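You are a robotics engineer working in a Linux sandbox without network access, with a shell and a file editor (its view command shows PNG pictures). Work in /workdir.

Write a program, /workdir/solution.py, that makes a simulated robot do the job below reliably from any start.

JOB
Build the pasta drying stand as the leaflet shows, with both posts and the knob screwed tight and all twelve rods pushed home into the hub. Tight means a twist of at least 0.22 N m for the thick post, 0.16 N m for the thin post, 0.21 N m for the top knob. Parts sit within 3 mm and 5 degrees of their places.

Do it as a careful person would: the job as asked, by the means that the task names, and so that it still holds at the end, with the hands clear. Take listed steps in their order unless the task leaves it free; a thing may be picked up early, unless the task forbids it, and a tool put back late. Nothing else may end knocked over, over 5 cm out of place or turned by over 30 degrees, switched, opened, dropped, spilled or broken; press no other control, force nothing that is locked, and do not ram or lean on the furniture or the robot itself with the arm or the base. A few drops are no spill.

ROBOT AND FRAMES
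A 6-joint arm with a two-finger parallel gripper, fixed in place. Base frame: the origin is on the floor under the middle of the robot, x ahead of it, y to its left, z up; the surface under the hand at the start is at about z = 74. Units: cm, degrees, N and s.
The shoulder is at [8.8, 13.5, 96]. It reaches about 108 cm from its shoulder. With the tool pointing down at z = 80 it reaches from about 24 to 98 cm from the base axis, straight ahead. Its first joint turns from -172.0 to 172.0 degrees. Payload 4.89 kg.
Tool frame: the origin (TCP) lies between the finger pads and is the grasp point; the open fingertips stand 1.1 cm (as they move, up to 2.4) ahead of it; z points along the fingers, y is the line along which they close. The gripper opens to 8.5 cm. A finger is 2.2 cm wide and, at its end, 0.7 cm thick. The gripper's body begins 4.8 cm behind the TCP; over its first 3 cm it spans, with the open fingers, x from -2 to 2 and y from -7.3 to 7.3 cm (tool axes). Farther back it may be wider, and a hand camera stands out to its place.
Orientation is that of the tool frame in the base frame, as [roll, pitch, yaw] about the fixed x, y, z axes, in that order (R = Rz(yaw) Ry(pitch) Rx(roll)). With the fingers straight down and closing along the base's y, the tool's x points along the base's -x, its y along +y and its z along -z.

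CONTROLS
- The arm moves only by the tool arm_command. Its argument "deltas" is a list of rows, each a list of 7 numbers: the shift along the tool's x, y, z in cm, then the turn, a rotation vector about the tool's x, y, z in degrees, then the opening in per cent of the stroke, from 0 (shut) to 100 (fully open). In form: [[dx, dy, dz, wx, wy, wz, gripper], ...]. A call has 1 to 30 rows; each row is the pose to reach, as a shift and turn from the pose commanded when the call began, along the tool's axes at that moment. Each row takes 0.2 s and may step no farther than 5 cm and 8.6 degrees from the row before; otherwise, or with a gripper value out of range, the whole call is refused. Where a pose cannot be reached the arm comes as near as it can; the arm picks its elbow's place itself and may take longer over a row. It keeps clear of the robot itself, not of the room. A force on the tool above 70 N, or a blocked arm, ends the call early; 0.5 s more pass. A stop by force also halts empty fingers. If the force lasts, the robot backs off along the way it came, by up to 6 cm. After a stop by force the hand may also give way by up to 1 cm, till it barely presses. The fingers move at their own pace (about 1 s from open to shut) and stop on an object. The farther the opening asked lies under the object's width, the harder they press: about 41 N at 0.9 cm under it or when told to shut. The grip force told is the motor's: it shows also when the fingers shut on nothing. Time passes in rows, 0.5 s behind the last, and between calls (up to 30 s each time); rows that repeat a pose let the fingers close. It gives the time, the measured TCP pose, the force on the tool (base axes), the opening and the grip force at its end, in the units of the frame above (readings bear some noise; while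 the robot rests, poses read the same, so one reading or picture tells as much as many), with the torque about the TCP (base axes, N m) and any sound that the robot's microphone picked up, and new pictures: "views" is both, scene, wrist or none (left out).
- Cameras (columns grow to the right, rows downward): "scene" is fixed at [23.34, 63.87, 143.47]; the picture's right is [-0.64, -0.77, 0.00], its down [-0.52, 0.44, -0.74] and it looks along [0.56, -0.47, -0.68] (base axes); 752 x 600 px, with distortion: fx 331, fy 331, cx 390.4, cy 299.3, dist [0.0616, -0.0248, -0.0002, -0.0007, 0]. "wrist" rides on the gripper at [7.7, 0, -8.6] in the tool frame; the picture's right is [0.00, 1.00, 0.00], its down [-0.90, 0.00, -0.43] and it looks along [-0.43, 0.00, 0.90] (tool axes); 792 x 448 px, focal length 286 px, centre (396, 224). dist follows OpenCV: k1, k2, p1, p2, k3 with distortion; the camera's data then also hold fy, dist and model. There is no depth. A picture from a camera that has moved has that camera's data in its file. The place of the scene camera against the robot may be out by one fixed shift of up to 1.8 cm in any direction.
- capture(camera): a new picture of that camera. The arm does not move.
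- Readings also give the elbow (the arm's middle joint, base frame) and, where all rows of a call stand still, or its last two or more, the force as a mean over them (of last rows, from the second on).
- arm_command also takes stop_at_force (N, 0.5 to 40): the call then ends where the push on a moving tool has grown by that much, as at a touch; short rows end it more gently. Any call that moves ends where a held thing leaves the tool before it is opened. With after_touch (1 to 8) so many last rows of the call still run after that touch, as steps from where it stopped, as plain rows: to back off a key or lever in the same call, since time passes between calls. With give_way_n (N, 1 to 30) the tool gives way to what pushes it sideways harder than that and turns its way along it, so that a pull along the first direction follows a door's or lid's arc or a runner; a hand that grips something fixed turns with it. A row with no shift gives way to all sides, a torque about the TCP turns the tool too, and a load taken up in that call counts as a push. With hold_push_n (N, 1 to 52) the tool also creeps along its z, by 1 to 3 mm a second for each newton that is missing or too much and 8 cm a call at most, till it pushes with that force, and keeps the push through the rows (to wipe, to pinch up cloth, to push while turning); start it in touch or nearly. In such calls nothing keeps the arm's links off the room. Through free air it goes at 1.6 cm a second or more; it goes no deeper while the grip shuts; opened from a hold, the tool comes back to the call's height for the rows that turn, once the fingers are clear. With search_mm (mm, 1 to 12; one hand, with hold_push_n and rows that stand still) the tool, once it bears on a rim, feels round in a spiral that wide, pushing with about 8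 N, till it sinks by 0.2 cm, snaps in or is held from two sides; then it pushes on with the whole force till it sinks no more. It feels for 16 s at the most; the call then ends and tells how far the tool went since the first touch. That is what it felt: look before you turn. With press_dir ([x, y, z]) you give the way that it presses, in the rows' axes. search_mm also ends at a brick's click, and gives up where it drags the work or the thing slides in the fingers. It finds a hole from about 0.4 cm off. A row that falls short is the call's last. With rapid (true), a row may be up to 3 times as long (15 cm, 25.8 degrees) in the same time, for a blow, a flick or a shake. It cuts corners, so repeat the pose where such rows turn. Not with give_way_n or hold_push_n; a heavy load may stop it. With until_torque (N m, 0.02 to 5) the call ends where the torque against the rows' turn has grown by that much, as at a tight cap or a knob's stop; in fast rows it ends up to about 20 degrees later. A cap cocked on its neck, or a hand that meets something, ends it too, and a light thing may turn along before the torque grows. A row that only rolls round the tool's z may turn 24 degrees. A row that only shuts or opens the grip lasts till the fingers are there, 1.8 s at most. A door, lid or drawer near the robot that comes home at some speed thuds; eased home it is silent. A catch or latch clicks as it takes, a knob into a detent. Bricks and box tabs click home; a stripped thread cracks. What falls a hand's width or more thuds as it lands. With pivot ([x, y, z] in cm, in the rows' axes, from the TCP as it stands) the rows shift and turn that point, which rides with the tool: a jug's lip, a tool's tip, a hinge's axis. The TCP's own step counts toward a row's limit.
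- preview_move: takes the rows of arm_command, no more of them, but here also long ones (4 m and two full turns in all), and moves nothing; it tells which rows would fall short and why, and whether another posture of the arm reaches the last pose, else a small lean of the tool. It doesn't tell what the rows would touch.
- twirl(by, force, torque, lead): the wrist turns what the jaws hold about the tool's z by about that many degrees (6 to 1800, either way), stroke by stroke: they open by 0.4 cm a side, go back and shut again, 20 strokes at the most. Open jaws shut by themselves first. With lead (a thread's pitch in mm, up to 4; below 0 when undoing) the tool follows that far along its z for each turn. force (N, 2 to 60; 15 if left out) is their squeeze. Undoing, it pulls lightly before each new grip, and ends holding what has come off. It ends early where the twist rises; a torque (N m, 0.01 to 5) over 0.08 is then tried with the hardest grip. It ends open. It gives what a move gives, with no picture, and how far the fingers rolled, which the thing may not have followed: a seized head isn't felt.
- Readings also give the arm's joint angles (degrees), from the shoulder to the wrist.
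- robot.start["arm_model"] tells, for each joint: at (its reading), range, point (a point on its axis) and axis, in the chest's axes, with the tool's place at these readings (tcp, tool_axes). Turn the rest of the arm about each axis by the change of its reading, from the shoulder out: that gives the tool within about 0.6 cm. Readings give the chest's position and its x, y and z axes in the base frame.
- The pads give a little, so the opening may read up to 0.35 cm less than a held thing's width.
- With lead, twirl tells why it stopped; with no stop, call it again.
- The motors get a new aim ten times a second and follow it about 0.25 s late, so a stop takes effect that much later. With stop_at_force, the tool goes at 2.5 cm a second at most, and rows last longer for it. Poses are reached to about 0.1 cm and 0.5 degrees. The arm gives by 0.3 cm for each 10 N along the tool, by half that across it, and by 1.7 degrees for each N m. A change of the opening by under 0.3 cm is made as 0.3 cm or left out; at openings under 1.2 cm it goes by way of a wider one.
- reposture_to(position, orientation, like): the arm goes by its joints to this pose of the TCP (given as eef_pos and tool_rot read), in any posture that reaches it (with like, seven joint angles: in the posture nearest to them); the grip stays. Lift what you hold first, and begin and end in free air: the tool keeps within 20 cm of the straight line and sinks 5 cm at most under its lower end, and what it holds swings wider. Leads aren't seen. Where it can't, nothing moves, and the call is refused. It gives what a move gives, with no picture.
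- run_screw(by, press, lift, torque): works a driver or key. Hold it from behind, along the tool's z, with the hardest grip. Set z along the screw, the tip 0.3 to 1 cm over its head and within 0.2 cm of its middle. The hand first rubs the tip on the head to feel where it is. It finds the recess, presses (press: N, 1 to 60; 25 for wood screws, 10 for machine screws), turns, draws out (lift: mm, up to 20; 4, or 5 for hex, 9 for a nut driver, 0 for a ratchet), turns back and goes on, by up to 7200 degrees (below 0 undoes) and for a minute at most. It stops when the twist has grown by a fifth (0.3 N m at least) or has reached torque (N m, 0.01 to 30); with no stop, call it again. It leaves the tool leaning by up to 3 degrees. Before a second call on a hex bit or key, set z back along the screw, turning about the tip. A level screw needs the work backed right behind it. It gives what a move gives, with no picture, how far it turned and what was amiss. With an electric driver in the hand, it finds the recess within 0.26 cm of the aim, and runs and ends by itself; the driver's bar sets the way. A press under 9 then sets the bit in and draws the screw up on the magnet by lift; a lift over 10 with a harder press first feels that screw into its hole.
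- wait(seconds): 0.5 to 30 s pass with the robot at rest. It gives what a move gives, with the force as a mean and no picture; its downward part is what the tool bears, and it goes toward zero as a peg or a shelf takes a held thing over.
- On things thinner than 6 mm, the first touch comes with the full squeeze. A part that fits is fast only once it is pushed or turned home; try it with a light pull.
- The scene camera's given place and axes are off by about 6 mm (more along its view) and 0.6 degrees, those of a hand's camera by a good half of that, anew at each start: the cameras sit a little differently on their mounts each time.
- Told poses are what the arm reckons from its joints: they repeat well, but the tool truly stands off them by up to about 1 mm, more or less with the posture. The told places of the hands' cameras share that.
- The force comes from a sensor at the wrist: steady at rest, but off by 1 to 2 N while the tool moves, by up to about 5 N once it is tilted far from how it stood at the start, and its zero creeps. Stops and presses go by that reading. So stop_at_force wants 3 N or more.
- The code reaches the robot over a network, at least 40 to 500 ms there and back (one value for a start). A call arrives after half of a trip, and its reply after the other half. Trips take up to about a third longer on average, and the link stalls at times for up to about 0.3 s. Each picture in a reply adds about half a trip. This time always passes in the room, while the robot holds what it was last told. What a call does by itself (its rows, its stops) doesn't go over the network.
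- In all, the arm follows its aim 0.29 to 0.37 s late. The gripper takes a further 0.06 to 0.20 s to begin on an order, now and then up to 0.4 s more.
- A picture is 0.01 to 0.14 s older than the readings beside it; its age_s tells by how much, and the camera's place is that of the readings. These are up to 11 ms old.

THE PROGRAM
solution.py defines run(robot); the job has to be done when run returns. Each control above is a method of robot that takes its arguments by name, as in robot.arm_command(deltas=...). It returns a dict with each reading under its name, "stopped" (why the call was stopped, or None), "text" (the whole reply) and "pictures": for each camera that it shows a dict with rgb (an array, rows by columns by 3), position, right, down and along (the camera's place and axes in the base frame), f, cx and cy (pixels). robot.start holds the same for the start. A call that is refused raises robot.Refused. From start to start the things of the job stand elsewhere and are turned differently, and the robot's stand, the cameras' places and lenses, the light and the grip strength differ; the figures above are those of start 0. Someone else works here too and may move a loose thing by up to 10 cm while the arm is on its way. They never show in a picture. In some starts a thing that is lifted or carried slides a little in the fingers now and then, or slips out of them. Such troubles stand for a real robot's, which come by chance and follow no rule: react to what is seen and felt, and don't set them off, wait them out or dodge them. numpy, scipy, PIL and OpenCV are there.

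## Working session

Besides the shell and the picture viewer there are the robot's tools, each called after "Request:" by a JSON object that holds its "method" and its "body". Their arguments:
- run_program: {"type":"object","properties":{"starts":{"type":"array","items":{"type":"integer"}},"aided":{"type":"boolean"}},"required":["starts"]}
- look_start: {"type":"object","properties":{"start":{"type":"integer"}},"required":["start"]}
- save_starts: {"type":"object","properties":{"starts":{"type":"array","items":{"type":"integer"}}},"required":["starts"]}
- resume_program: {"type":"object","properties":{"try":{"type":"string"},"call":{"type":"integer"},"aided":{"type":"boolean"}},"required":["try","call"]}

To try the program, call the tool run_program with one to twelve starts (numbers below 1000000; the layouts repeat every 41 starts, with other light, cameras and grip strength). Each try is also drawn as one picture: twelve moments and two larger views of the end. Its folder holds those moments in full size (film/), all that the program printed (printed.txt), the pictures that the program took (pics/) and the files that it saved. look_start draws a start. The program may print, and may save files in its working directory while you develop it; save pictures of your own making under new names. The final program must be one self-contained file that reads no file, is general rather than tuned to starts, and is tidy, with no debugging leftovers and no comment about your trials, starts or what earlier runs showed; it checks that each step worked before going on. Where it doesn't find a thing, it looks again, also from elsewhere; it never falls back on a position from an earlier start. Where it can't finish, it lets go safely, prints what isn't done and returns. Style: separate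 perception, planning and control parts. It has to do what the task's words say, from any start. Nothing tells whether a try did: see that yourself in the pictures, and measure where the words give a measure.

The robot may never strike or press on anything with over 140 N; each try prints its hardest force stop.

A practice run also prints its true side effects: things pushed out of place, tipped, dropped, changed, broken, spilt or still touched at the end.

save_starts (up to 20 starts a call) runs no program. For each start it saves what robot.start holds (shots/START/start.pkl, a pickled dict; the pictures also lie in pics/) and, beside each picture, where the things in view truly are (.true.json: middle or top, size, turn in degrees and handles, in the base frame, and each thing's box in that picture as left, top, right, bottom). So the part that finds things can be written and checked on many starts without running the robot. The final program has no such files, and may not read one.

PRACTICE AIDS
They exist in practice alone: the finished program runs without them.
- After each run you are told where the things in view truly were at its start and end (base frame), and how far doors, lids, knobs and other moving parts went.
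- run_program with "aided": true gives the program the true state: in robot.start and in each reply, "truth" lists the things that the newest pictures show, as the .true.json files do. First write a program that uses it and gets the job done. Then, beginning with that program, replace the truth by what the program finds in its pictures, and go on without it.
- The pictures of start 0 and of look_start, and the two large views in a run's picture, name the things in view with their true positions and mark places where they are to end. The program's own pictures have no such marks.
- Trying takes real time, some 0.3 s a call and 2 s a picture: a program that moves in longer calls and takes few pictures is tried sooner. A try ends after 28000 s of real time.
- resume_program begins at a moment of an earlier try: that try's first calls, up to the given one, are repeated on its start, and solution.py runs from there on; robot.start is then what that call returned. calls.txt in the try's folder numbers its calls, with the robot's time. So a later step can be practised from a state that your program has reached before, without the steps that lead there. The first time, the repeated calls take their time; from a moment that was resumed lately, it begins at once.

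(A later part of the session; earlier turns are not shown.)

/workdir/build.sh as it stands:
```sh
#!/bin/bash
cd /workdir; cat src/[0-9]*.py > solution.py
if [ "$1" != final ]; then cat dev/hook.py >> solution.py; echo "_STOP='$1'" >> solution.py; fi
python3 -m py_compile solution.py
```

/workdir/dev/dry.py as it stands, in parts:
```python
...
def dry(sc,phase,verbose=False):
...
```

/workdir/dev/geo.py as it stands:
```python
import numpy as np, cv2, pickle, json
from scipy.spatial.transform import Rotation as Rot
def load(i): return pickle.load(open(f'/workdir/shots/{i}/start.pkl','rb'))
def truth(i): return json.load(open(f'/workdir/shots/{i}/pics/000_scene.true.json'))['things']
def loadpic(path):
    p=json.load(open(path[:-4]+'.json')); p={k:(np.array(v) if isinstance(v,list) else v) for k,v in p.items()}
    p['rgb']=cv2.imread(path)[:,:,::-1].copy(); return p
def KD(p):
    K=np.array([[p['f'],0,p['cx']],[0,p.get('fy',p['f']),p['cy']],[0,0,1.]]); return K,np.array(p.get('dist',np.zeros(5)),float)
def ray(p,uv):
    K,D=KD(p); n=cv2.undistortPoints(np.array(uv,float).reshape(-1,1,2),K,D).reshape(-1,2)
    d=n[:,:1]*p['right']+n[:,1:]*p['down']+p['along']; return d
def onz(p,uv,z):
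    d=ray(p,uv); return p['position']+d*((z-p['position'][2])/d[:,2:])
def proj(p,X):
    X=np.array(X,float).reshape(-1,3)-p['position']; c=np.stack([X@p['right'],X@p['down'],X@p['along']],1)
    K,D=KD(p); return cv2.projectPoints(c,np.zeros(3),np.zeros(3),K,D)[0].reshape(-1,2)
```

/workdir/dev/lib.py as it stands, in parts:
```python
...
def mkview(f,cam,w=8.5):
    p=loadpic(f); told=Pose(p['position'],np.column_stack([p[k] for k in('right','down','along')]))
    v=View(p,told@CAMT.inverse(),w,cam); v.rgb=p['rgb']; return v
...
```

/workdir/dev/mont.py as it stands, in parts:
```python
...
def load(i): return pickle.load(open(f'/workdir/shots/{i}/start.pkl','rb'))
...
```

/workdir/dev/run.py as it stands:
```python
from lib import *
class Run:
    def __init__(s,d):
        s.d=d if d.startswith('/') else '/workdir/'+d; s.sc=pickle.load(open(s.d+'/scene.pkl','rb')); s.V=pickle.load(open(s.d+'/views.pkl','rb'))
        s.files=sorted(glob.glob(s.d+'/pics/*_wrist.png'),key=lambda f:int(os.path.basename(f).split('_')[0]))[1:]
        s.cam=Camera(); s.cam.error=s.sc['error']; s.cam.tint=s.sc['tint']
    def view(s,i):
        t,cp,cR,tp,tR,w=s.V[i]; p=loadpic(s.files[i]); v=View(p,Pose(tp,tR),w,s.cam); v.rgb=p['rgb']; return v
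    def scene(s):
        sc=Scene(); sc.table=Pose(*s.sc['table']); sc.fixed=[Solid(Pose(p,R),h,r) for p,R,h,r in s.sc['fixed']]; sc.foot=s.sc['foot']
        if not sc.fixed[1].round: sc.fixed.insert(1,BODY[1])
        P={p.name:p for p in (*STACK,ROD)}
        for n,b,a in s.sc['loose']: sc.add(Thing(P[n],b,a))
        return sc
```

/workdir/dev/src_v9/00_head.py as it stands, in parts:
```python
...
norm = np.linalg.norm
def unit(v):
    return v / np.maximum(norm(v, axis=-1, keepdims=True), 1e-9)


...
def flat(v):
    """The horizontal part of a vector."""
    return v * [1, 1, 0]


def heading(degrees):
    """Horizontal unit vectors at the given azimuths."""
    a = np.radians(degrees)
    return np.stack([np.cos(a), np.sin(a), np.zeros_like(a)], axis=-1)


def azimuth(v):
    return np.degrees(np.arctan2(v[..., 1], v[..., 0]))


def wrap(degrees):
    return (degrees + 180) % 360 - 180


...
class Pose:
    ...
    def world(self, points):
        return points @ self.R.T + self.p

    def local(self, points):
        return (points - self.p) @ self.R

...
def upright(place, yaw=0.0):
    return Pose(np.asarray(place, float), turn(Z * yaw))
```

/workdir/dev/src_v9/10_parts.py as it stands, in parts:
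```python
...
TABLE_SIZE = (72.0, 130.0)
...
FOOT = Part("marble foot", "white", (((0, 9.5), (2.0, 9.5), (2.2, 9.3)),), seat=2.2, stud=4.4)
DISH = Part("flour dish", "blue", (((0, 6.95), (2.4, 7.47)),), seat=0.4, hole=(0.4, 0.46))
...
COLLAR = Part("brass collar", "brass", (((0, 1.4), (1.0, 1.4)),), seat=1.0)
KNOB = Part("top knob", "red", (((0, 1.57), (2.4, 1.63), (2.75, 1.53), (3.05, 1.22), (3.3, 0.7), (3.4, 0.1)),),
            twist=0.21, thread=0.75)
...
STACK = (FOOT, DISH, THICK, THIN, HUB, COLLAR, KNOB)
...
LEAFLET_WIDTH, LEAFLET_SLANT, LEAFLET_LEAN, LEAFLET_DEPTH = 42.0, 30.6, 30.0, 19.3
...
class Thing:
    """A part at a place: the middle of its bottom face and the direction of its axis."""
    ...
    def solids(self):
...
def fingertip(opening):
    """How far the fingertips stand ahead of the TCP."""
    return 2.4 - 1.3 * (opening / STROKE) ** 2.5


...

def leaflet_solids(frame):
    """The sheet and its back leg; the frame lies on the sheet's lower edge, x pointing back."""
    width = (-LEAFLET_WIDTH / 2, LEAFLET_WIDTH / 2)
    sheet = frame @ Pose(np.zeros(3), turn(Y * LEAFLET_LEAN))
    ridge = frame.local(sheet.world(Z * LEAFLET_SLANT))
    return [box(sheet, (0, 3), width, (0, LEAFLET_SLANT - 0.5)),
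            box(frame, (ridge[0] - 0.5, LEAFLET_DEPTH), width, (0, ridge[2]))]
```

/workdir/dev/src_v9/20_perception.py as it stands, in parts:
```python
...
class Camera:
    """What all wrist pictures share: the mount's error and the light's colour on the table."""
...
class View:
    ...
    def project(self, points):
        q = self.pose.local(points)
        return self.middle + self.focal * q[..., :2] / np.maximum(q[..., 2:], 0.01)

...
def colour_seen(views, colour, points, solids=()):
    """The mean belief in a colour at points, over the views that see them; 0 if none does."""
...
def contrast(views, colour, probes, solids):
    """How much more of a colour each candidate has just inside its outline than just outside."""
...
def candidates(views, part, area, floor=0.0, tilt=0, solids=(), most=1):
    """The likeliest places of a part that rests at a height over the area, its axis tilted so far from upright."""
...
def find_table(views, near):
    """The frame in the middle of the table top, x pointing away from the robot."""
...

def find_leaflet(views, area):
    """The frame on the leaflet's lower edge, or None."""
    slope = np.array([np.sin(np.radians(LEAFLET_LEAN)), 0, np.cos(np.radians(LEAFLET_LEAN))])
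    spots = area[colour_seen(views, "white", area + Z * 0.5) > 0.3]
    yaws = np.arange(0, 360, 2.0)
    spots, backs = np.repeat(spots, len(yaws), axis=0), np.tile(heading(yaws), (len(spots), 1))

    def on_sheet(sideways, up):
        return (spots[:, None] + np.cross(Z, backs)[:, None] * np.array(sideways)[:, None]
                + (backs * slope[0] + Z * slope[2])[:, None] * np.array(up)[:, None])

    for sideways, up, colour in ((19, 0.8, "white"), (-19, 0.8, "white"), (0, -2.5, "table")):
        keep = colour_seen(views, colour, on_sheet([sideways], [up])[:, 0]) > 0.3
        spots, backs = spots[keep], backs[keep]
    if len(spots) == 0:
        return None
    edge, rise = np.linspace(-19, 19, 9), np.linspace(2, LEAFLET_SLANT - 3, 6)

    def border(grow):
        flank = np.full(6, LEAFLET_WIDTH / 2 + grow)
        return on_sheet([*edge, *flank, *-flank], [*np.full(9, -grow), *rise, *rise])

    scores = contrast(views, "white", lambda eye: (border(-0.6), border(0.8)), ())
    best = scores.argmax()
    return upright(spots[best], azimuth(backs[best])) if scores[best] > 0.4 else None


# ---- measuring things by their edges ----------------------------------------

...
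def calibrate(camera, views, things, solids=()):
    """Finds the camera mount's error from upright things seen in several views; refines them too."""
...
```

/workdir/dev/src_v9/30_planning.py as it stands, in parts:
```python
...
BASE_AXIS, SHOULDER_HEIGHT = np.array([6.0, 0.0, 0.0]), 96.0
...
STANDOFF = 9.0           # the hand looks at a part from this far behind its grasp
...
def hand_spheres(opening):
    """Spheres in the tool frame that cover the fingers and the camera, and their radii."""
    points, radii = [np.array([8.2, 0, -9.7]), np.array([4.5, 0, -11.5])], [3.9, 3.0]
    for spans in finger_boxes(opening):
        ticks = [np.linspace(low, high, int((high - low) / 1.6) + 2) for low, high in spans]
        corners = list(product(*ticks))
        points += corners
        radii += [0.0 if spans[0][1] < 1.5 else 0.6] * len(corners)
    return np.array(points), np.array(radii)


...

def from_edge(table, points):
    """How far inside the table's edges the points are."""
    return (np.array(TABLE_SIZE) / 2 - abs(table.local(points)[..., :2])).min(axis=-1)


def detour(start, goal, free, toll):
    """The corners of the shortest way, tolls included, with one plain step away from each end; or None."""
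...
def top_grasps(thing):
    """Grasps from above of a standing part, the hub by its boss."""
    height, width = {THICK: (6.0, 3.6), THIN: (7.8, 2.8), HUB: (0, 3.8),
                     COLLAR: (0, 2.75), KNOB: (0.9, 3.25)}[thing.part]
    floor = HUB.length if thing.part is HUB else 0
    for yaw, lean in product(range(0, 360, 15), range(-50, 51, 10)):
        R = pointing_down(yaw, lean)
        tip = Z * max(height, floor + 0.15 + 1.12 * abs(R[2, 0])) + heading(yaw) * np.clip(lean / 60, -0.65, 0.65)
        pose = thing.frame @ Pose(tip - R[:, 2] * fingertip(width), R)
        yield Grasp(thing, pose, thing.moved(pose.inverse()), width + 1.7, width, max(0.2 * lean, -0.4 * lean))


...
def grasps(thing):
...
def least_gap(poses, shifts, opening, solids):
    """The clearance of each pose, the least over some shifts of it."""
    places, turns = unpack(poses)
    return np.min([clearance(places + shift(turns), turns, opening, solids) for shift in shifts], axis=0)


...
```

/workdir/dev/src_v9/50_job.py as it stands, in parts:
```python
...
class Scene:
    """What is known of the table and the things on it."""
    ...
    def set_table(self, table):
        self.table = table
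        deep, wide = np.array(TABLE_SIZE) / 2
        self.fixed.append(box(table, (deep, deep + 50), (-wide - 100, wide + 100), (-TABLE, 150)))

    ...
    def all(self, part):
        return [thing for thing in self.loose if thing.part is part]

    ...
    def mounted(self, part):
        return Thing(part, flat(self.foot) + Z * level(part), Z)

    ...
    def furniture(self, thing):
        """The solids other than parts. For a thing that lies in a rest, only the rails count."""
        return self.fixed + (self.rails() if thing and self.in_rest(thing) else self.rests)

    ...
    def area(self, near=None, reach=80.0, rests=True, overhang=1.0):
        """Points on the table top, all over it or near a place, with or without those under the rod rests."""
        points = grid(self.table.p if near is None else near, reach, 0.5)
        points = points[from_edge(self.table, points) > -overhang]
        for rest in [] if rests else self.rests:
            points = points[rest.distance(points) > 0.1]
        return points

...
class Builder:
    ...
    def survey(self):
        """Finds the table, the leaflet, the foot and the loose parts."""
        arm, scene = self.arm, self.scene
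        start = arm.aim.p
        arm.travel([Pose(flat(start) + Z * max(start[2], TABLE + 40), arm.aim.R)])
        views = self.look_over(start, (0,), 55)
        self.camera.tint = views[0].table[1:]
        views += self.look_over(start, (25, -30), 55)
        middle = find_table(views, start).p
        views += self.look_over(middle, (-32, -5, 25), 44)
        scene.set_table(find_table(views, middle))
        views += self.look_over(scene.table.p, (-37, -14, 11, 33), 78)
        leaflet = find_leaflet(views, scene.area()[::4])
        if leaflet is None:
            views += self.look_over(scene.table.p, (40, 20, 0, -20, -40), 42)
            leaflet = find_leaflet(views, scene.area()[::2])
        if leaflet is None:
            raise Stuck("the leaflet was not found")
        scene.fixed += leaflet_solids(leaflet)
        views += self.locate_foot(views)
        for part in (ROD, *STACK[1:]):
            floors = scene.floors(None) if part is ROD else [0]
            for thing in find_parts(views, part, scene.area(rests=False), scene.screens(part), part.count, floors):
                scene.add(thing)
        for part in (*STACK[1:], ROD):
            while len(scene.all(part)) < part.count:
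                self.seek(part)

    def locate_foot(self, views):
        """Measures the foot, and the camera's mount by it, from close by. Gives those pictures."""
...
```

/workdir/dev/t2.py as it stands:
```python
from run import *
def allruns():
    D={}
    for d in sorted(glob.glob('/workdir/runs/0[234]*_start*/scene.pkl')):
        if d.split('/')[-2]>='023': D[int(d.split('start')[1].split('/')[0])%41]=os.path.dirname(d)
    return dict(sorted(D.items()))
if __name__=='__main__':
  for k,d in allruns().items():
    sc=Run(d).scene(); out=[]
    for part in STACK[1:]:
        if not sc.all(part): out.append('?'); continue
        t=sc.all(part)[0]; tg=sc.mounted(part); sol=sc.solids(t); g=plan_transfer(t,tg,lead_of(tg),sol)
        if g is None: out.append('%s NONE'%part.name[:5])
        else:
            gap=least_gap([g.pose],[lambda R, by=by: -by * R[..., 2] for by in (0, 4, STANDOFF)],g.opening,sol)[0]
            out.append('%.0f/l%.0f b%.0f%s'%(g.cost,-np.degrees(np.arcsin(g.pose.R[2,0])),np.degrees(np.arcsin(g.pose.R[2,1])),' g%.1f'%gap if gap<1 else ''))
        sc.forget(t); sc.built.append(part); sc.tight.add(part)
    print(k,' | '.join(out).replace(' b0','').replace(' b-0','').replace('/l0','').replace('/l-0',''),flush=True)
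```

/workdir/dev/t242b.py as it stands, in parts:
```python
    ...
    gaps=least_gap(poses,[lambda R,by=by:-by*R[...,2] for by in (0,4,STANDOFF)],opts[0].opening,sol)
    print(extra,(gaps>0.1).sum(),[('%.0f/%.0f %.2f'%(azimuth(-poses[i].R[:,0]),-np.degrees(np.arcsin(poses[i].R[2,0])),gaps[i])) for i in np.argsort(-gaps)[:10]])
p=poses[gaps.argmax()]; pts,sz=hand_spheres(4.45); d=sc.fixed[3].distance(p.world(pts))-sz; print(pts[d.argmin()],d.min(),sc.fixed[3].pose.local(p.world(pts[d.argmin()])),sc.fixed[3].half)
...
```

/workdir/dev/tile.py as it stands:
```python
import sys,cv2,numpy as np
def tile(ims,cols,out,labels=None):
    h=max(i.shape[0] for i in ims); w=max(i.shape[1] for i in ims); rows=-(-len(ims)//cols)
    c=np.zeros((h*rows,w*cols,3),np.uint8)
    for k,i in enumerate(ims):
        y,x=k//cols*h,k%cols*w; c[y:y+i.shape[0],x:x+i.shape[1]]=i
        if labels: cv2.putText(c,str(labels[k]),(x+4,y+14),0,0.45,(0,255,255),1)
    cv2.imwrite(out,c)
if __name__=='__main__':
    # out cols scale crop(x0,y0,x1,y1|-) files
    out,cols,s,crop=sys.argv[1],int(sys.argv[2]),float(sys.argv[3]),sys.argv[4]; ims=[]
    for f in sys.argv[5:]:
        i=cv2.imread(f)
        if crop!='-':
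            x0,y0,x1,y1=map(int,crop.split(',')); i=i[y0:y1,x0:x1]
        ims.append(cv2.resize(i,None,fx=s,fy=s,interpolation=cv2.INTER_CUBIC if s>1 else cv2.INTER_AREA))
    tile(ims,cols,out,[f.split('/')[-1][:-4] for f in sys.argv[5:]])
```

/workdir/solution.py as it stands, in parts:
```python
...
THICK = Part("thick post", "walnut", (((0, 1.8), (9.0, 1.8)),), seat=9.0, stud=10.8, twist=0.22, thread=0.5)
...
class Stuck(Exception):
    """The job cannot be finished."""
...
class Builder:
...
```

View /workdir/dev/out.png

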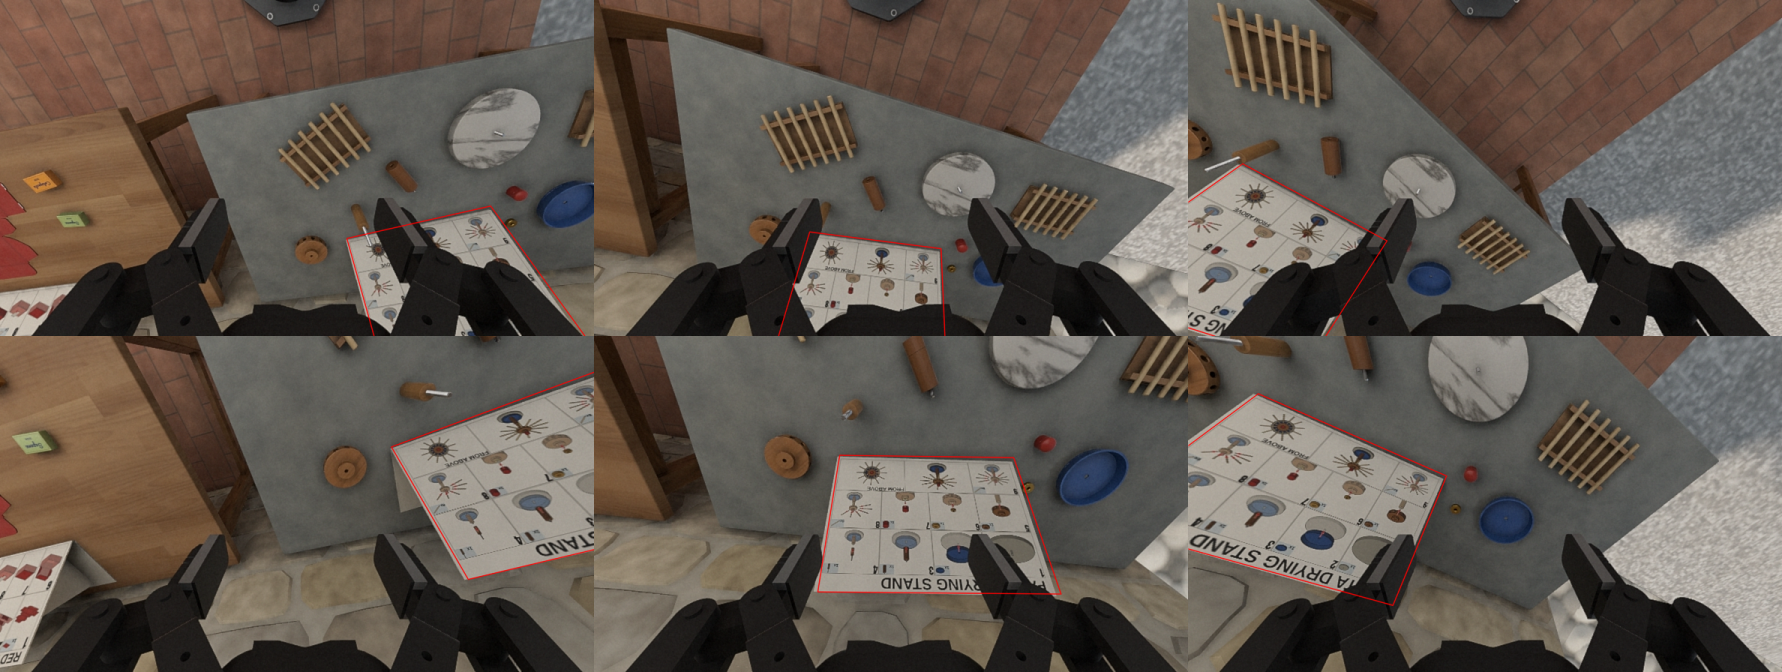

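```bash
cd /workdir/dev; grep -n "finger_boxes" ../src/*.py; sed -n '/^class View/,/^def grid/p' ../src/20_perception.py | head -48; cat > t242c.py <<'EOF'
from run import *
r=Run('runs/053_start28'); ws=np.array([v[5] for v in r.V]); ims=[]
for w in (8.5,4.5,2.75,2.2):
    i=int(abs(ws-w).argmin()); v=r.view(i); w=ws[i]; im=v.rgb[...,::-1].astype(float); im=np.clip(255*(im/255)**0.55,0,255).astype(np.uint8).copy()
    y,tip=w/2,fingertip(w); a=0.8*(1-w/8.5)
    A=(y+2.55,tip-5.1); B=(3.06+3.15*np.cos(a)+0.376*np.sin(a),-13.84+5.49+3.15*np.sin(a)-0.376*np.cos(a))
    print(i,w,A,B)
    def line(P,col):
        u=v.project(v.tool.world(np.array(P,float))); cv2.polylines(im,[np.round(u*16).astype(np.int32)],False,col,1,cv2.LINE_AA,4)
    for s in (1,-1):
        for x in (-1.3,1.3):
            line([[x,s*(y+1.5),tip-2.5],[x,s*(A[0]+.6),A[1]+.4],[x,s*(B[0]+.6),B[1]]],(0,255,0))
        line([[-1.6,s*(y+.1),tip-4.6],[-1.6,s*min(y+4.7,7.3),tip-4.6],[-1.6,s*min(y+4.7,7.3),tip-8.5]],(0,0,255))
    ims.append(im[180:])
tile(ims,2,'out.png')
EOF
python3 t242c.py
```

```text
../src/10_parts.py:152:def finger_boxes(opening):
../src/20_perception.py:90:        self.hand = [box(tool, *spans) for spans in finger_boxes(opening)]
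../src/30_planning.py:66:    for spans in finger_boxes(opening):
class View:
    """One wrist picture, with where it was taken from."""

    def __init__(self, picture, tool, opening, camera):
        self.camera, self.tool = camera, tool
        self.told = Pose(np.array(picture["position"], float),
                         np.column_stack([picture[k] for k in ("right", "down", "along")]))
        self.focal, self.middle = picture["f"], np.array([picture["cx"], picture["cy"]])
        rgb = cv2.GaussianBlur(np.asarray(picture["rgb"], np.float32), (0, 0), 0.7)
        self.size = np.array(rgb.shape[1::-1])
        self.planes = cv2.split(np.rint(rgb).astype(np.uint8))
        tones = tones_of(rgb)
        self.table = camera.table_colour(tones)
        self.shares = colour_shares(tones - np.float32(self.table))
        self.hand = [box(tool, *spans) for spans in finger_boxes(opening)]
        self.hand.append(box(tool, (-2, 2), (-7.3, 7.3), (-9, -5.4)))

    @property
    def pose(self):
        return self.told @ small_motion(self.camera.error)

    def project(self, points):
        q = self.pose.local(points)
        return self.middle + self.focal * q[..., :2] / np.maximum(q[..., 2:], 0.01)

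    def sees(self, points, solids=()):
        (u, v), eye = np.moveaxis(self.project(points), -1, 0), self.pose.p
        seen = (u > 2) & (u < self.size[0] - 3) & (v > 2) & (v < self.size[1] - 3)
        framed = points[seen]
        seen[seen] = ~np.any([solid.hides(eye, framed) for solid in (*self.hand, *solids)], axis=0)
        return seen

    def colour_at(self, colour, points):
        u, v = np.moveaxis(np.clip(np.rint(self.project(points)), 0, self.size - 1).astype(int), -1, 0)
        return self.shares[colour][v, u] / 255

    def rgb_at(self, pixels):
        return np.stack([sample(plane, pixels) for plane in self.planes], axis=-1)

    def brightness_at(self, points):
        return tones_of(self.rgb_at(self.project(points)))[..., 0]

    def signal_at(self, pixels):
        """Brightness and two colour differences, in units of the table's brightness."""
        return self.rgb_at(pixels) @ (MIX * [1, 1.5, 1.5]) / np.exp(self.table[0])


# ---- finding things by colour and shape -------------------------------------
0 8.53 (np.float64(6.8149999999999995), np.float64(-4.011500969409999)) (np.float64(6.208925797958765), np.float64(-8.734892607034421))
19 4.51 (np.float64(4.805), np.float64(-2.966586033392019)) (np.float64(6.128391462367482), np.float64(-7.5444878438717735))
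21 2.75 (np.float64(3.925), np.float64(-2.777397649653839)) (np.float64(5.953569558441574), np.float64(-7.049564991835335))
13 2.21 (np.float64(3.655), np.float64(-2.7448101834854532)) (np.float64(5.883769025339309), np.float64(-6.904246047373797))
```

View /workdir/dev/out.png

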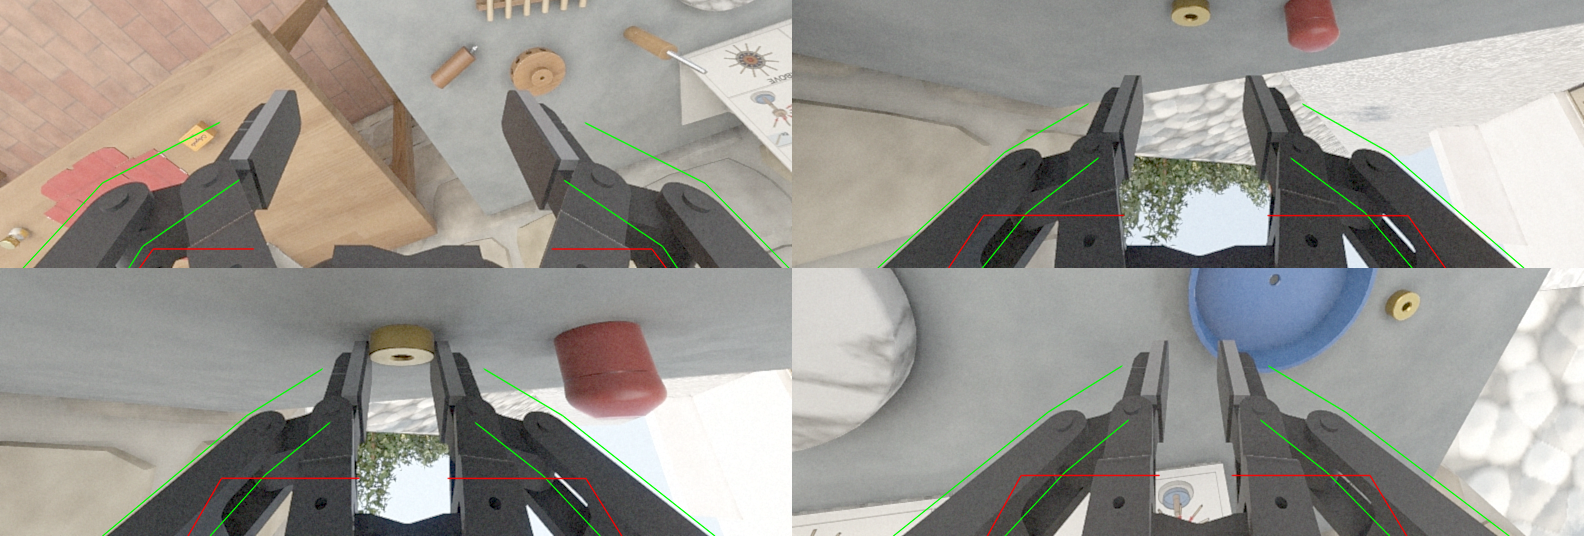

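```bash
cd /workdir; cat dev/ed.py; python3 - <<'EOF'
import re
def sub(f,a,b):
    s=open(f).read(); assert s.count(a)==1,(f,a,s.count(a)); open(f,'w').write(s.replace(a,b))
p='src/20_perception.py'; s=open(p).read()
old=s[s.index('def find_leaflet'):s.index('# ---- measuring things by their edges')]
new='''def on_sheet(spots, backs, sideways, up):
    """Points on the leaflet's sheet, for many middles of its lower edge and directions in which it leans back."""
    slopes = backs * np.sin(np.radians(LEAFLET_LEAN)) + Z * np.cos(np.radians(LEAFLET_LEAN))
    return spots[:, None] + np.cross(Z, backs)[:, None] * np.c_[sideways] + slopes[:, None] * np.c_[up]


def best_sheet(views, spots, backs, gaps):
    """The frame on the likeliest of many places of the leaflet's lower edge, and its score."""
    edge, rise = np.linspace(-19, 19, 9), np.linspace(2, LEAFLET_SLANT - 3, 9)

    def probes(gap, eye):
        flanks = {grow: np.full(9, LEAFLET_WIDTH / 2 + grow) for grow in (-gap, gap)}
        return [on_sheet(spots, backs, [*edge, *flank, *-flank], [*np.full(9, -grow), *rise, *rise])
                for grow, flank in flanks.items()]

    scores = np.mean([contrast(views, "white", partial(probes, gap), ()) for gap in gaps], axis=0)
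    return upright(spots[scores.argmax()], azimuth(backs[scores.argmax()])), scores.max()


def find_leaflet(views, area):
    """The frame on the leaflet's lower edge, or None."""
    spots = area[colour_seen(views, "white", area + Z * 0.5) > 0.3]
    yaws = np.arange(0, 360, 2.0)
    spots, backs = np.repeat(spots, len(yaws), axis=0), np.tile(heading(yaws), (len(spots), 1))
    for sideways, up, colour in ((19, 0.8, "white"), (-19, 0.8, "white"), (0, -2.5, "table")):
        keep = colour_seen(views, colour, on_sheet(spots, backs, [sideways], [up])[:, 0]) > 0.3
        spots, backs = spots[keep], backs[keep]
    if len(spots) == 0:
        return None
    frame, score = best_sheet(views, spots, backs, (0.7,))
    return frame if score > 0.4 else None


def measure_leaflet(views, frame):
    """Refines the frame on the leaflet's lower edge."""
    for step in (0.5, 0.15):
        x, y, yaw = step * np.array(list(product(range(-3, 4), repeat=3))).T
        spots, backs = frame.world(np.column_stack([x, y, 0 * x])), heading(azimuth(frame.R[:, 0]) + 2 * yaw)
        frame = best_sheet(views, spots, backs, (0.2, 0.4, 0.7))[0]
    return frame


'''
sub(p,old,new)
sub('src/50_job.py','''        scene.fixed += leaflet_solids(leaflet)
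        views += self.locate_foot(views)
''','''        room = scene.fixed
        scene.fixed = room + leaflet_solids(leaflet)
        views += self.locate_foot(views)
        scene.fixed = room + leaflet_solids(measure_leaflet(views, leaflet))
''')
sub('src/30_planning.py','''    return np.array(points), np.array(radii)
''','''    x, y, z = np.array(points).T
    widest = np.interp(z - fingertip(opening), (-8.5, -4.6), (6.4, opening / 2 + 2.6))     # the links slant
    return np.column_stack([x, np.clip(y, -widest, widest), z]), np.array(radii)
''')
EOF
cd dev; cat > leaf.py <<'EOF'
from run import *
from multiprocessing import Pool
def job(d):
    fs=sorted(glob.glob(d+'/pics/*_wrist.png'),key=lambda f:int(os.path.basename(f).split('_')[0]))[1:14]
    if len(fs)<13: return None
    cam=Camera(); v0=mkview(fs[0],cam); cam.tint=v0.table[1:]; V=[mkview(f,cam) for f in fs]
    n=next((i for i,v in enumerate(V) if v.tool.p[2]<114),13); far,close=V[:n],V[n:n+3]
    sc=Scene(); sc.set_table(find_table(far[:6],find_table(far[:3],np.array([60,0,0.])).p)); t0=time.process_time()
    L=find_leaflet(far,sc.area()[::4]); t1=time.process_time()
    if L is None: return d,None
    sc.fixed+=leaflet_solids(L); foot=candidates(far,FOOT,sc.area()[::3],solids=sc.fixed,most=2)[0]
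    for some in (close,close+far): foot,=calibrate(cam,some,[foot],sc.fixed)
    t2=time.process_time(); M=measure_leaflet(far+close,L); t3=time.process_time()
    return d,np.array([*L.p[:2],azimuth(L.R[:,0])]),np.array([*M.p[:2],azimuth(M.R[:,0])]),t1-t0,t3-t2
if __name__=='__main__':
    D=[d for d in sorted(glob.glob('/workdir/runs/0*_start*')) if os.path.isdir(d+'/pics')]
    print(len(D),os.cpu_count()); R=[r for r in Pool(4).map(job,D[-110:]) if r]; G={}
    for r in R:
        if r[1] is None: print('none',r[0]); continue
        G.setdefault(int(r[0].split('start')[1])%41,{})[int(r[0].split('start')[1])]=r[1:]
    pickle.dump(G,open('leaf.pkl','wb'))
    sp=[(np.ptp([x[0] for x in g.values()],axis=0),np.ptp([x[1] for x in g.values()],axis=0)) for g in G.values() if len(g)>1]
    print(len(G),len(sp),'spread coarse/fine mean',np.mean(sp,axis=0),'max',np.max(sp,axis=0))
    print('max move',np.max([abs(r[1]-r[2]) for r in R if r[1] is not None],axis=0),'cpu',np.mean([r[3:] for r in R if r[1] is not None],axis=0)); print(G[37])
EOF
OMP_NUM_THREADS=1 python3 leaf.py
```

```text
def sub(p,old,new,cnt=1):
    s=open(p).read(); assert s.count(old)>=1,(p,old); open(p,'w').write(s.replace(old,new) if cnt==0 else s.replace(old,new,cnt))
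def between(p,a,b,new):
    s=open(p).read(); i=s.index(a); j=s.index(b,i) if b else len(s); open(p,'w').write(s[:i]+new+s[j:])
64 2
34 23 spread coarse/fine mean [[2.29 3.82 5.3 ]
 [1.72 3.28 4.21]] max [[38.44 73.8  92.  ]
 [37.01 72.58 91.  ]]
max move [1.16 1.16 3.9 ] cpu [2.39 0.3 ]
{37: (array([ 80.13, -45.53, -38.  ]), array([ 80.95, -45.54, -38.7 ]), 2.5548965259999967, 0.3009570539999942), 242: (array([ 80.83, -44.82, -38.  ]), array([ 80.71, -45.54, -38.4 ]), 2.7235794460000022, 0.2801942850000074)}
```

```bash
cd /workdir/dev; python3 - <<'EOF'
import pickle,numpy as np
np.set_printoptions(precision=2,suppress=True,linewidth=160)
G=pickle.load(open('leaf.pkl','rb')); C=[];F=[]
for k,g in sorted(G.items()):
    if len(g)>1:
        c,f=np.ptp([x[0] for x in g.values()],axis=0),np.ptp([x[1] for x in g.values()],axis=0)
        if c.max()>10: print('OUT',k,{s:x[1] for s,x in g.items()})
        else: C.append(c);F.append(f)
    for s,x in g.items():
        if abs(x[0]-x[1])[2]>2: print('big',k,s,x[0],x[1])
print(np.mean(C,0),np.max(C,0),np.mean(F,0),np.max(F,0))
EOF
```

```text
big 2 248 [ 82.98 -39.52 -50.  ] [ 82.27 -39.67 -47.1 ]
big 4 250 [ 83.52 -50.63 -42.  ] [ 82.83 -50.88 -39.4 ]
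big 23 228 [ 84.52 -46.48 -42.  ] [ 83.83 -45.47 -45.6 ]
big 26 26 [ 93.8 -33.7 -42. ] [ 93.97 -32.99 -44.3 ]
OUT 32 {32: array([120.67,  13.14,  45.  ]), 237: array([ 83.66, -59.44, -46.  ])}
big 33 238 [ 81.02 -51.94 -32.  ] [ 81.04 -50.95 -35.9 ]
[0.65 0.64 1.36] [2.   2.13 4.  ] [0.11 0.13 0.27] [0.24 0.52 0.7 ]
```

```bash
cd /workdir/dev; cat > leaf2.py <<'EOF'
from run import *
import lib
d=[d for d in sorted(glob.glob('/workdir/runs/0*_start32')) if os.path.isdir(d+'/pics')]; print(d); d=d[-1]
r=Run(d); print('in run',r.sc['fixed'][-2][0],'table',r.sc['table'][0],[ (round(v[0]),v[3].round(0)) for v in r.V[:15]])
far=[r.view(i) for i in range(10)]; r.cam.error=np.zeros(6); sc=r.scene()
bs=lib.best_sheet
def spy(views,spots,backs,gaps):
    f,s=bs(views,spots,backs,gaps); near=norm(spots-[83.66,-59.44,74],axis=1)<4
    print(len(spots),f.p,s,'true ones',near.sum(),bs(views,spots[near],backs[near],gaps)[1] if near.any() else None); return f,s
lib.best_sheet=spy
for k in range(4): find_leaflet(far,sc.area()[k::4])
tile([cv2.resize(v.rgb[...,::-1],None,fx=.45,fy=.45,interpolation=cv2.INTER_AREA) for v in far],5,'out.png')
EOF
python3 leaf2.py
```

```text
['/workdir/runs/051_start32']
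in run [ 90.   -66.03  86.28] table [ 83.09 -39.47  74.  ] [(4, array([ 55., -25., 116.])), (6, array([ 61.,  -1., 116.])), (10, array([ 36., -46., 116.])), (13, array([ 28., -38., 116.])), (16, array([ 43., -23., 116.])), (18, array([ 50.,  -2., 116.])), (24, array([ 40., -70., 116.])), (26, array([ 65., -51., 116.])), (30, array([ 81., -22., 116.])), (32, array([ 84.,   8., 116.])), (39, array([ 83., -36.,  96.])), (42, array([ 84., -38.,  96.])), (48, array([ 85., -35.,  96.])), (68, array([ 96., -26.,  86.])), (74, array([ 98., -25.,  77.]))]
11718 [ 84.09 -59.47  74.  ] 0.6996047335938719 true ones 1218 0.6996047335938719
11098 [ 84.59 -59.47  74.  ] 0.6659862683243644 true ones 962 0.6659862683243644
11136 [ 83.59 -59.97  74.  ] 0.6950959113206852 true ones 1024 0.6950959113206852
10437 [ 84.09 -59.97  74.  ] 0.7320760751639737 true ones 969 0.7320760751639737
```

View /workdir/dev/out.png

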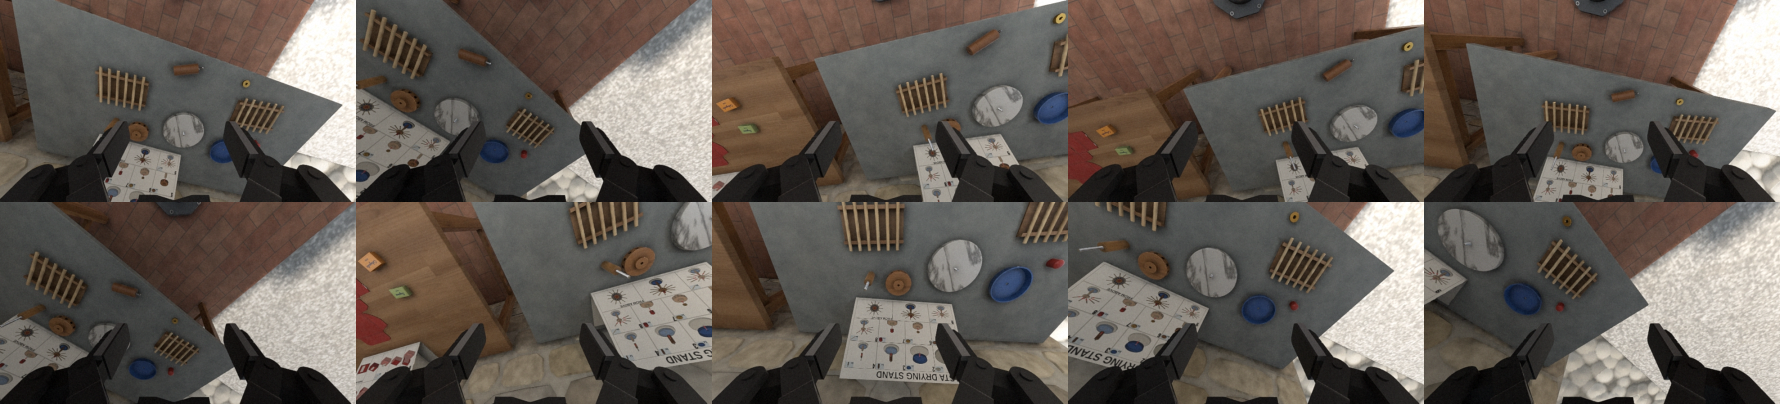

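```bash
cd /workdir; python3 - <<'EOF'
def sub(f,a,b):
    s=open(f).read(); assert s.count(a)==1,(f,a,s.count(a)); open(f,'w').write(s.replace(a,b))
fe='''def from_edge(table, points):
    """How far inside the table's edges the points are."""
    return (np.array(TABLE_SIZE) / 2 - abs(table.local(points)[..., :2])).min(axis=-1)


'''
sub('src/30_planning.py',fe,'')
sub('src/10_parts.py','def leaflet_solids(frame):',fe+'def leaflet_solids(frame):')
p='src/20_perception.py'
sub(p,'def find_leaflet(views, area):','def find_leaflet(views, table, area):')
sub(p,'''    for sideways, up, colour in ((19, 0.8, "white")''','''    stands = from_edge(table, spots + backs * LEAFLET_DEPTH / 2) > 0
    spots, backs = spots[stands], backs[stands]
    for sideways, up, colour in ((19, 0.8, "white")''')
sub(p,'for step in (0.5, 0.15):','for step in (0.5, 0.4, 0.15):')
sub('src/50_job.py','find_leaflet(views, scene.area()[::4])','find_leaflet(views, scene.table, scene.area()[::4])')
sub('src/50_job.py','find_leaflet(views, scene.area()[::2])','find_leaflet(views, scene.table, scene.area()[::2])')
sub('dev/leaf.py','find_leaflet(far,sc.area()[::4])','find_leaflet(far,sc.table,sc.area()[::4])')
sub('dev/leaf.py','t1-t0,t3-t2','t1-t0,t3-t2,from_edge(sc.table,M.world(X*LEAFLET_DEPTH)),best_sheet(far,L.p[None],L.R[:,0][None],(0.7,))[1],*sc.table.local(M.p)[:2],wrap(azimuth(M.R[:,0])-azimuth(sc.table.R[:,0]))')
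sub('dev/leaf.py',"print(G[37])","A=np.array([r[3:] for r in R if r[1] is not None]); print(A.min(0),A.max(0),G[32][32][1])")
EOF
cd dev; OMP_NUM_THREADS=1 python3 leaf.py
```

```text
64 2
34 23 spread coarse/fine mean [[0.62 0.62 1.3 ]
 [0.11 0.14 0.26]] max [[2.   2.13 4.  ]
 [0.24 0.52 0.7 ]]
max move [1.14 1.16 4.1 ] cpu [ 1.55  0.46  4.11  0.7  12.63 -0.53  1.03]
[  0.97   0.41   1.74   0.3    7.83 -13.53  -6.57] [ 3.5   0.51  9.    0.94 14.97 12.08  9.62] [ 83.6  -59.64 -46.3 ]
```

```bash
cd /workdir/dev; cat > marg.py <<'EOF'
from run import *
from t2 import allruns
from multiprocessing import Pool
G=pickle.load(open('leaf.pkl','rb'))
def scene(k,d):
    sc=Run(d).scene()
    if k in G:
        m=np.mean([x[1] for x in G[k].values()],axis=0); sc.fixed[-2:]=leaflet_solids(upright([m[0],m[1],74],m[2]))
    return sc
def best(t,sol):
    opts=grasps(t); poses=[g.pose for g in opts]
    gaps=least_gap(poses,[lambda R,by=by:-by*R[...,2] for by in (0,4,STANDOFF)],opts[0].opening,sol)
    gaps[~np.isfinite([g.cost for g in opts])]=-9
    return gaps.max(),(gaps>0.1).sum()
def job(kd):
    k,d=kd; sc=scene(k,d); out=[]
    for part in STACK[1:]:
        for t in sc.all(part):
            g,n=best(t,sc.solids(t) if part is DISH else sc.furniture(t)+sc.mounted(FOOT).solids())
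            if g<2 or n<6: out.append('%s %.2f (%d)'%(part.name,g,n))
    return k,k in G,out
if __name__=='__main__':
    A=allruns()
    for r in Pool(2).map(job,list(A.items())):
        if r[2]: print(*r)
    sc=scene(37,'/workdir/runs/056_start242'); t=sc.all(COLLAR)[0]; m=np.mean([x[1] for x in G[37].values()],axis=0); L=upright([m[0],m[1],74],m[2]); print(L.local(t.base))
    for x in (16,12,8,4,0,-4,-8):
        print('%3d'%x,*['%5.1f'%best(Thing(COLLAR,L.world(np.array([x,y,0.])),Z),sc.fixed)[0] for y in (15,20,23,24,25,26,27,28,30,33)])
EOF
OMP_NUM_THREADS=1 python3 marg.py
```

```text
36 True ['top knob 1.98 (85)']
37 True ['brass collar 1.99 (8)']
39 True ['top knob 2.62 (1)']
[ 6.91 27.14 -0.  ]
 16  -3.1  -3.9  -9.0  -9.0  -9.0  -9.0  -9.0  -9.0  -9.0  -9.0
 12  -2.0  -2.0  -2.0  -1.8  -1.0  -1.9  -1.1  -1.0  -1.2  -9.0
  8  -1.3  -1.2  -1.0  -1.0  -0.4   0.5   1.5   1.1   3.1   5.1
  4  -1.0  -1.0  -0.8  -0.1   0.9   1.9   2.9   3.4   5.1   5.1
  0  -0.4   0.6   1.8   1.9   2.5   3.2   3.3   4.2   5.1   5.2
 -4   3.1   3.4   4.2   4.7   5.0   5.1   5.1   5.2   5.2   5.1
 -8   5.8   5.7   5.6   5.6   5.6   5.6   5.5   5.5   5.4   5.3
```

```bash
cd /workdir/dev; cat > m39.py <<'EOF'
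from marg import *
A=allruns(); sc=scene(39,A[39]); t=sc.all(KNOB)[0]; print(A[39],t.base,t.axis,t.lying,norm(flat(t.base-BASE_AXIS)),azimuth(t.base-BASE_AXIS))
for d in sorted(glob.glob('/workdir/runs/0*_start*/scene.pkl')):
    if int(d.split('start')[1].split('/')[0])%41==39:
        k=Run(os.path.dirname(d)).scene().all(KNOB); print(d[14:28],[x.base for x in k])
sol=sc.furniture(t)+sc.mounted(FOOT).solids()
opts=grasps(t); poses=[g.pose for g in opts]
gaps=least_gap(poses,[lambda R,by=by:-by*R[...,2] for by in (0,4,STANDOFF)],opts[0].opening,sol)
print([('%.0f/%.0f %.2f'%(azimuth(-poses[i].R[:,0]),-np.degrees(np.arcsin(poses[i].R[2,0])),gaps[i])) for i in np.argsort(-gaps)[:10]])
out=unit(flat(t.base-BASE_AXIS))
print([(e,best(replace(t,base=t.base+out*e),sol)[1]) for e in (-1,-.5,-.2,0,.2,.5,1,2)])
R=[]
for k,d in A.items():
    for x in Run(d).scene().loose: R.append((round(float(norm(flat(x.centre-BASE_AXIS))),1),k,x.part.name))
print(sorted(R)[-12:])
EOF
python3 m39.py
```

```text
/workdir/runs/042_start80 [109.67 -24.79  74.  ] [-0.  0.  1.] False 106.58787652463829 -13.446267176406302
032_start39/sc [array([109.66, -24.64,  74.01])]
033_start39/sc [array([109.62, -24.64,  74.  ])]
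034_start39/sc [array([109.61, -24.65,  74.  ])]
035_start39/sc [array([109.61, -24.64,  74.  ])]
042_start80/sc [array([109.67, -24.79,  74.  ])]
051_start39/sc [array([109.63, -24.64,  74.  ])]
['-180/-50 2.62', '-15/50 -1.00', '0/50 -1.00', '-30/50 -1.00', '60/10 -9.00', '60/20 -9.00', '60/30 -9.00', '60/40 -9.00', '60/50 -9.00', '75/-50 -9.00']
[(-1, np.int64(5)), (-0.5, np.int64(1)), (-0.2, np.int64(1)), (0, np.int64(1)), (0.2, np.int64(1)), (0.5, np.int64(1)), (1, np.int64(0)), (2, np.int64(0))]
[(100.9, 12, 'flour dish'), (101.3, 37, 'brass collar'), (101.6, 32, 'top knob'), (101.7, 28, 'top knob'), (101.7, 32, 'flour dish'), (102.4, 33, 'top knob'), (102.5, 10, 'top knob'), (104.2, 11, 'top knob'), (104.4, 28, 'brass collar'), (104.4, 37, 'flour dish'), (104.8, 30, 'flour dish'), (106.6, 39, 'top knob')]
```

```bash
cd /workdir; python3 - <<'EOF'
f='src/30_planning.py'; s=open(f).read(); a='product(range(0, 360, 15), range(-50, 51, 10))'; assert s.count(a)==1
open(f,'w').write(s.replace(a,'product(range(0, 360, 15), range(-60, 51, 10))'))
EOF
cd dev; python3 m39.py | tail -3 | head -2 | cut -c1-260; cat > dryall.py <<'EOF'
from dry import *
from marg import scene,allruns,Pool
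def job(kd):
    np.random.seed(kd[0]); n,rows=dry(scene(*kd),np.random.uniform(-15,15)); return kd[0],[x for x in n if not x.startswith('h')]
if __name__=='__main__':
    A=allruns(); R=Pool(2).map(job,list(A.items()),1); print(len(R),'failed:',[(k,n[-1]) for k,n in R if n and n[-1].startswith('FAILED')])
    for k,n in R:
        m=[x for x in n if 'l-60' in x or not x.startswith('shift')]
        if m: print(k,*m,sep='; ')
EOF
time OMP_NUM_THREADS=1 timeout 570 python3 dryall.py
```

```text
['-180/-50 2.62', '0/50 -1.00', '-15/50 -1.00', '-30/50 -1.00', '-180/-60 -1.11', '75/-20 -9.00', '75/-10 -9.00', '75/-0 -9.00', '75/10 -9.00', '75/20 -9.00']
[(-1, np.int64(5)), (-0.5, np.int64(1)), (-0.2, np.int64(1)), (0, np.int64(1)), (0.2, np.int64(1)), (0.5, np.int64(1)), (1, np.int64(0)), (2, np.int64(0))]
40 failed: []
15; drying rod c39
32; top knob sideways; final 1
35; drying rod c49
37; drying rod c37
real	8m46.752s
user	16m19.840s
sys	0m53.688s
```

```bash
cd /workdir; cat > dev/steep.py <<'EOF'


# ---- practice only: far parts are taken with the steepest lean alone; stop before the posts
_tg=top_grasps
def top_grasps(thing):
    far=norm(flat(thing.base-BASE_AXIS))>100
    return [g for g in _tg(thing) if not far or g.cost>23]
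_mount=Builder.mount
def mount(self,part):
    if part is THICK: raise Stuck('practice ends')
    return _mount(self,part)
Builder.mount=mount
EOF
./build.sh all && cat dev/steep.py >> solution.py && python3 -m py_compile solution.py && echo ok
```

```text
ok
```

Request:
{"method": "run_program", "body": {"starts": [39,28]}}

```text
start 39: the program ran to its end; ended at 125 s after 62 calls; force stops 0; side effects: none; picture: runs/057_start39/film.png
truly, at the start (base frame, cm): marble foot middle [67.2, -42.3, 76.2], turned 134.0 degrees; flour dish middle [88.0, -28.2, 75.2], turned -139.0 degrees; rod hub middle [45.2, -73.5, 75.8], turned -129.0 degrees; brass collar middle [79.1, -49.8, 74.5], turned 19.0 degrees; drying rod middle [82.7, -9.5, 76.1], turned -57.0 degrees; drying rod middle [80.0, -11.3, 76.1], turned -57.0 degrees; drying rod middle [77.3, -13.0, 76.1], turned -57.0 degrees; drying rod middle [74.6, -14.7, 76.1], turned -57.0 degrees; drying rod middle [71.9, -16.4, 76.1], turned -57.0 degrees; drying rod middle [69.2, -18.2, 76.1], turned -57.0 degrees; drying rod middle [43.9, -44.7, 76.1], turned -34.0 degrees; drying rod middle [42.0, -47.3, 76.1], turned -34.0 degrees; drying rod middle [40.2, -50.0, 76.1], turned -34.0 degrees; drying rod middle [38.4, -52.6, 76.1], turned -34.0 degrees; drying rod middle [36.6, -55.3, 76.1], turned -34.0 degrees; drying rod middle [34.8, -57.9, 76.1], turned -34.0 degrees
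truly, at the end (base frame, cm): marble foot middle [67.2, -42.3, 76.2], turned 134.0 degrees; flour dish middle [67.2, -42.3, 77.4], turned -154.0 degrees; rod hub middle [45.2, -73.5, 75.8], turned -129.0 degrees; brass collar middle [59.1, -25.5, 74.5], turned 28.0 degrees; drying rod middle [82.7, -9.5, 76.1], turned -57.0 degrees; drying rod middle [80.0, -11.3, 76.1], turned -57.0 degrees; drying rod middle [77.3, -13.0, 76.1], turned -57.0 degrees; drying rod middle [74.6, -14.7, 76.1], turned -57.0 degrees; drying rod middle [71.9, -16.4, 76.1], turned -57.0 degrees; drying rod middle [69.2, -18.2, 76.1], turned -57.0 degrees; drying rod middle [43.9, -44.7, 76.1], turned -34.0 degrees; drying rod middle [42.0, -47.3, 76.1], turned -34.0 degrees; drying rod middle [40.2, -50.0, 76.1], turned -34.0 degrees; drying rod middle [38.4, -52.6, 76.1], turned -34.0 degrees; drying rod middle [36.6, -55.3, 76.1], turned -34.0 degrees; drying rod middle [34.8, -57.9, 76.1], turned -34.0 degrees
Not finished (the top knob is out of reach). Left to do: thick post not on, thin post not on, rod hub not on, brass collar not on, top knob not on, 12 rods not home.

start 28: the program ran to its end; ended at 102 s after 49 calls; force stops 0; side effects: none; picture: runs/057_start28/film.png
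truly, at the start (base frame, cm): marble foot middle [73.1, -40.2, 76.2], turned -75.0 degrees; flour dish middle [98.0, -16.3, 75.2], turned -128.0 degrees; rod hub middle [50.8, -68.7, 75.8], turned 43.0 degrees; brass collar middle [109.8, -9.2, 74.5], turned 67.0 degrees; drying rod middle [83.7, -2.6, 76.1], turned -47.0 degrees; drying rod middle [81.4, -4.8, 76.1], turned -47.0 degrees; drying rod middle [79.1, -7.0, 76.1], turned -47.0 degrees; drying rod middle [76.8, -9.2, 76.1], turned -47.0 degrees; drying rod middle [74.4, -11.4, 76.1], turned -47.0 degrees; drying rod middle [72.1, -13.6, 76.1], turned -47.0 degrees; drying rod middle [49.2, -47.2, 76.1], turned -67.0 degrees; drying rod middle [46.3, -48.5, 76.1], turned -67.0 degrees; drying rod middle [43.3, -49.7, 76.1], turned -67.0 degrees; drying rod middle [40.3, -50.9, 76.1], turned -67.0 degrees; drying rod middle [37.4, -52.2, 76.1], turned -67.0 degrees; drying rod middle [34.4, -53.4, 76.1], turned -67.0 degrees
truly, at the end (base frame, cm): marble foot middle [73.1, -40.2, 76.2], turned -75.0 degrees; flour dish middle [73.1, -40.2, 77.4], turned -150.0 degrees; rod hub middle [50.8, -68.7, 75.8], turned 43.0 degrees; brass collar middle [109.8, -9.2, 74.5], turned 67.0 degrees; drying rod middle [83.7, -2.6, 76.1], turned -47.0 degrees; drying rod middle [81.4, -4.8, 76.1], turned -47.0 degrees; drying rod middle [79.1, -7.0, 76.1], turned -47.0 degrees; drying rod middle [76.8, -9.2, 76.1], turned -47.0 degrees; drying rod middle [74.4, -11.4, 76.1], turned -47.0 degrees; drying rod middle [72.1, -13.6, 76.1], turned -47.0 degrees; drying rod middle [49.2, -47.2, 76.1], turned -67.0 degrees; drying rod middle [46.3, -48.5, 76.1], turned -67.0 degrees; drying rod middle [43.3, -49.7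, 76.1], turned -67.0 degrees; drying rod middle [40.3, -50.9, 76.1], turned -67.0 degrees; drying rod middle [37.4, -52.2, 76.1], turned -67.0 degrees; drying rod middle [34.4, -53.4, 76.1], turned -67.0 degrees
Not finished (the brass collar is out of reach). Left to do: thick post not on, thin post not on, rod hub not on, brass collar not on, top knob not on, 12 rods not home.
```

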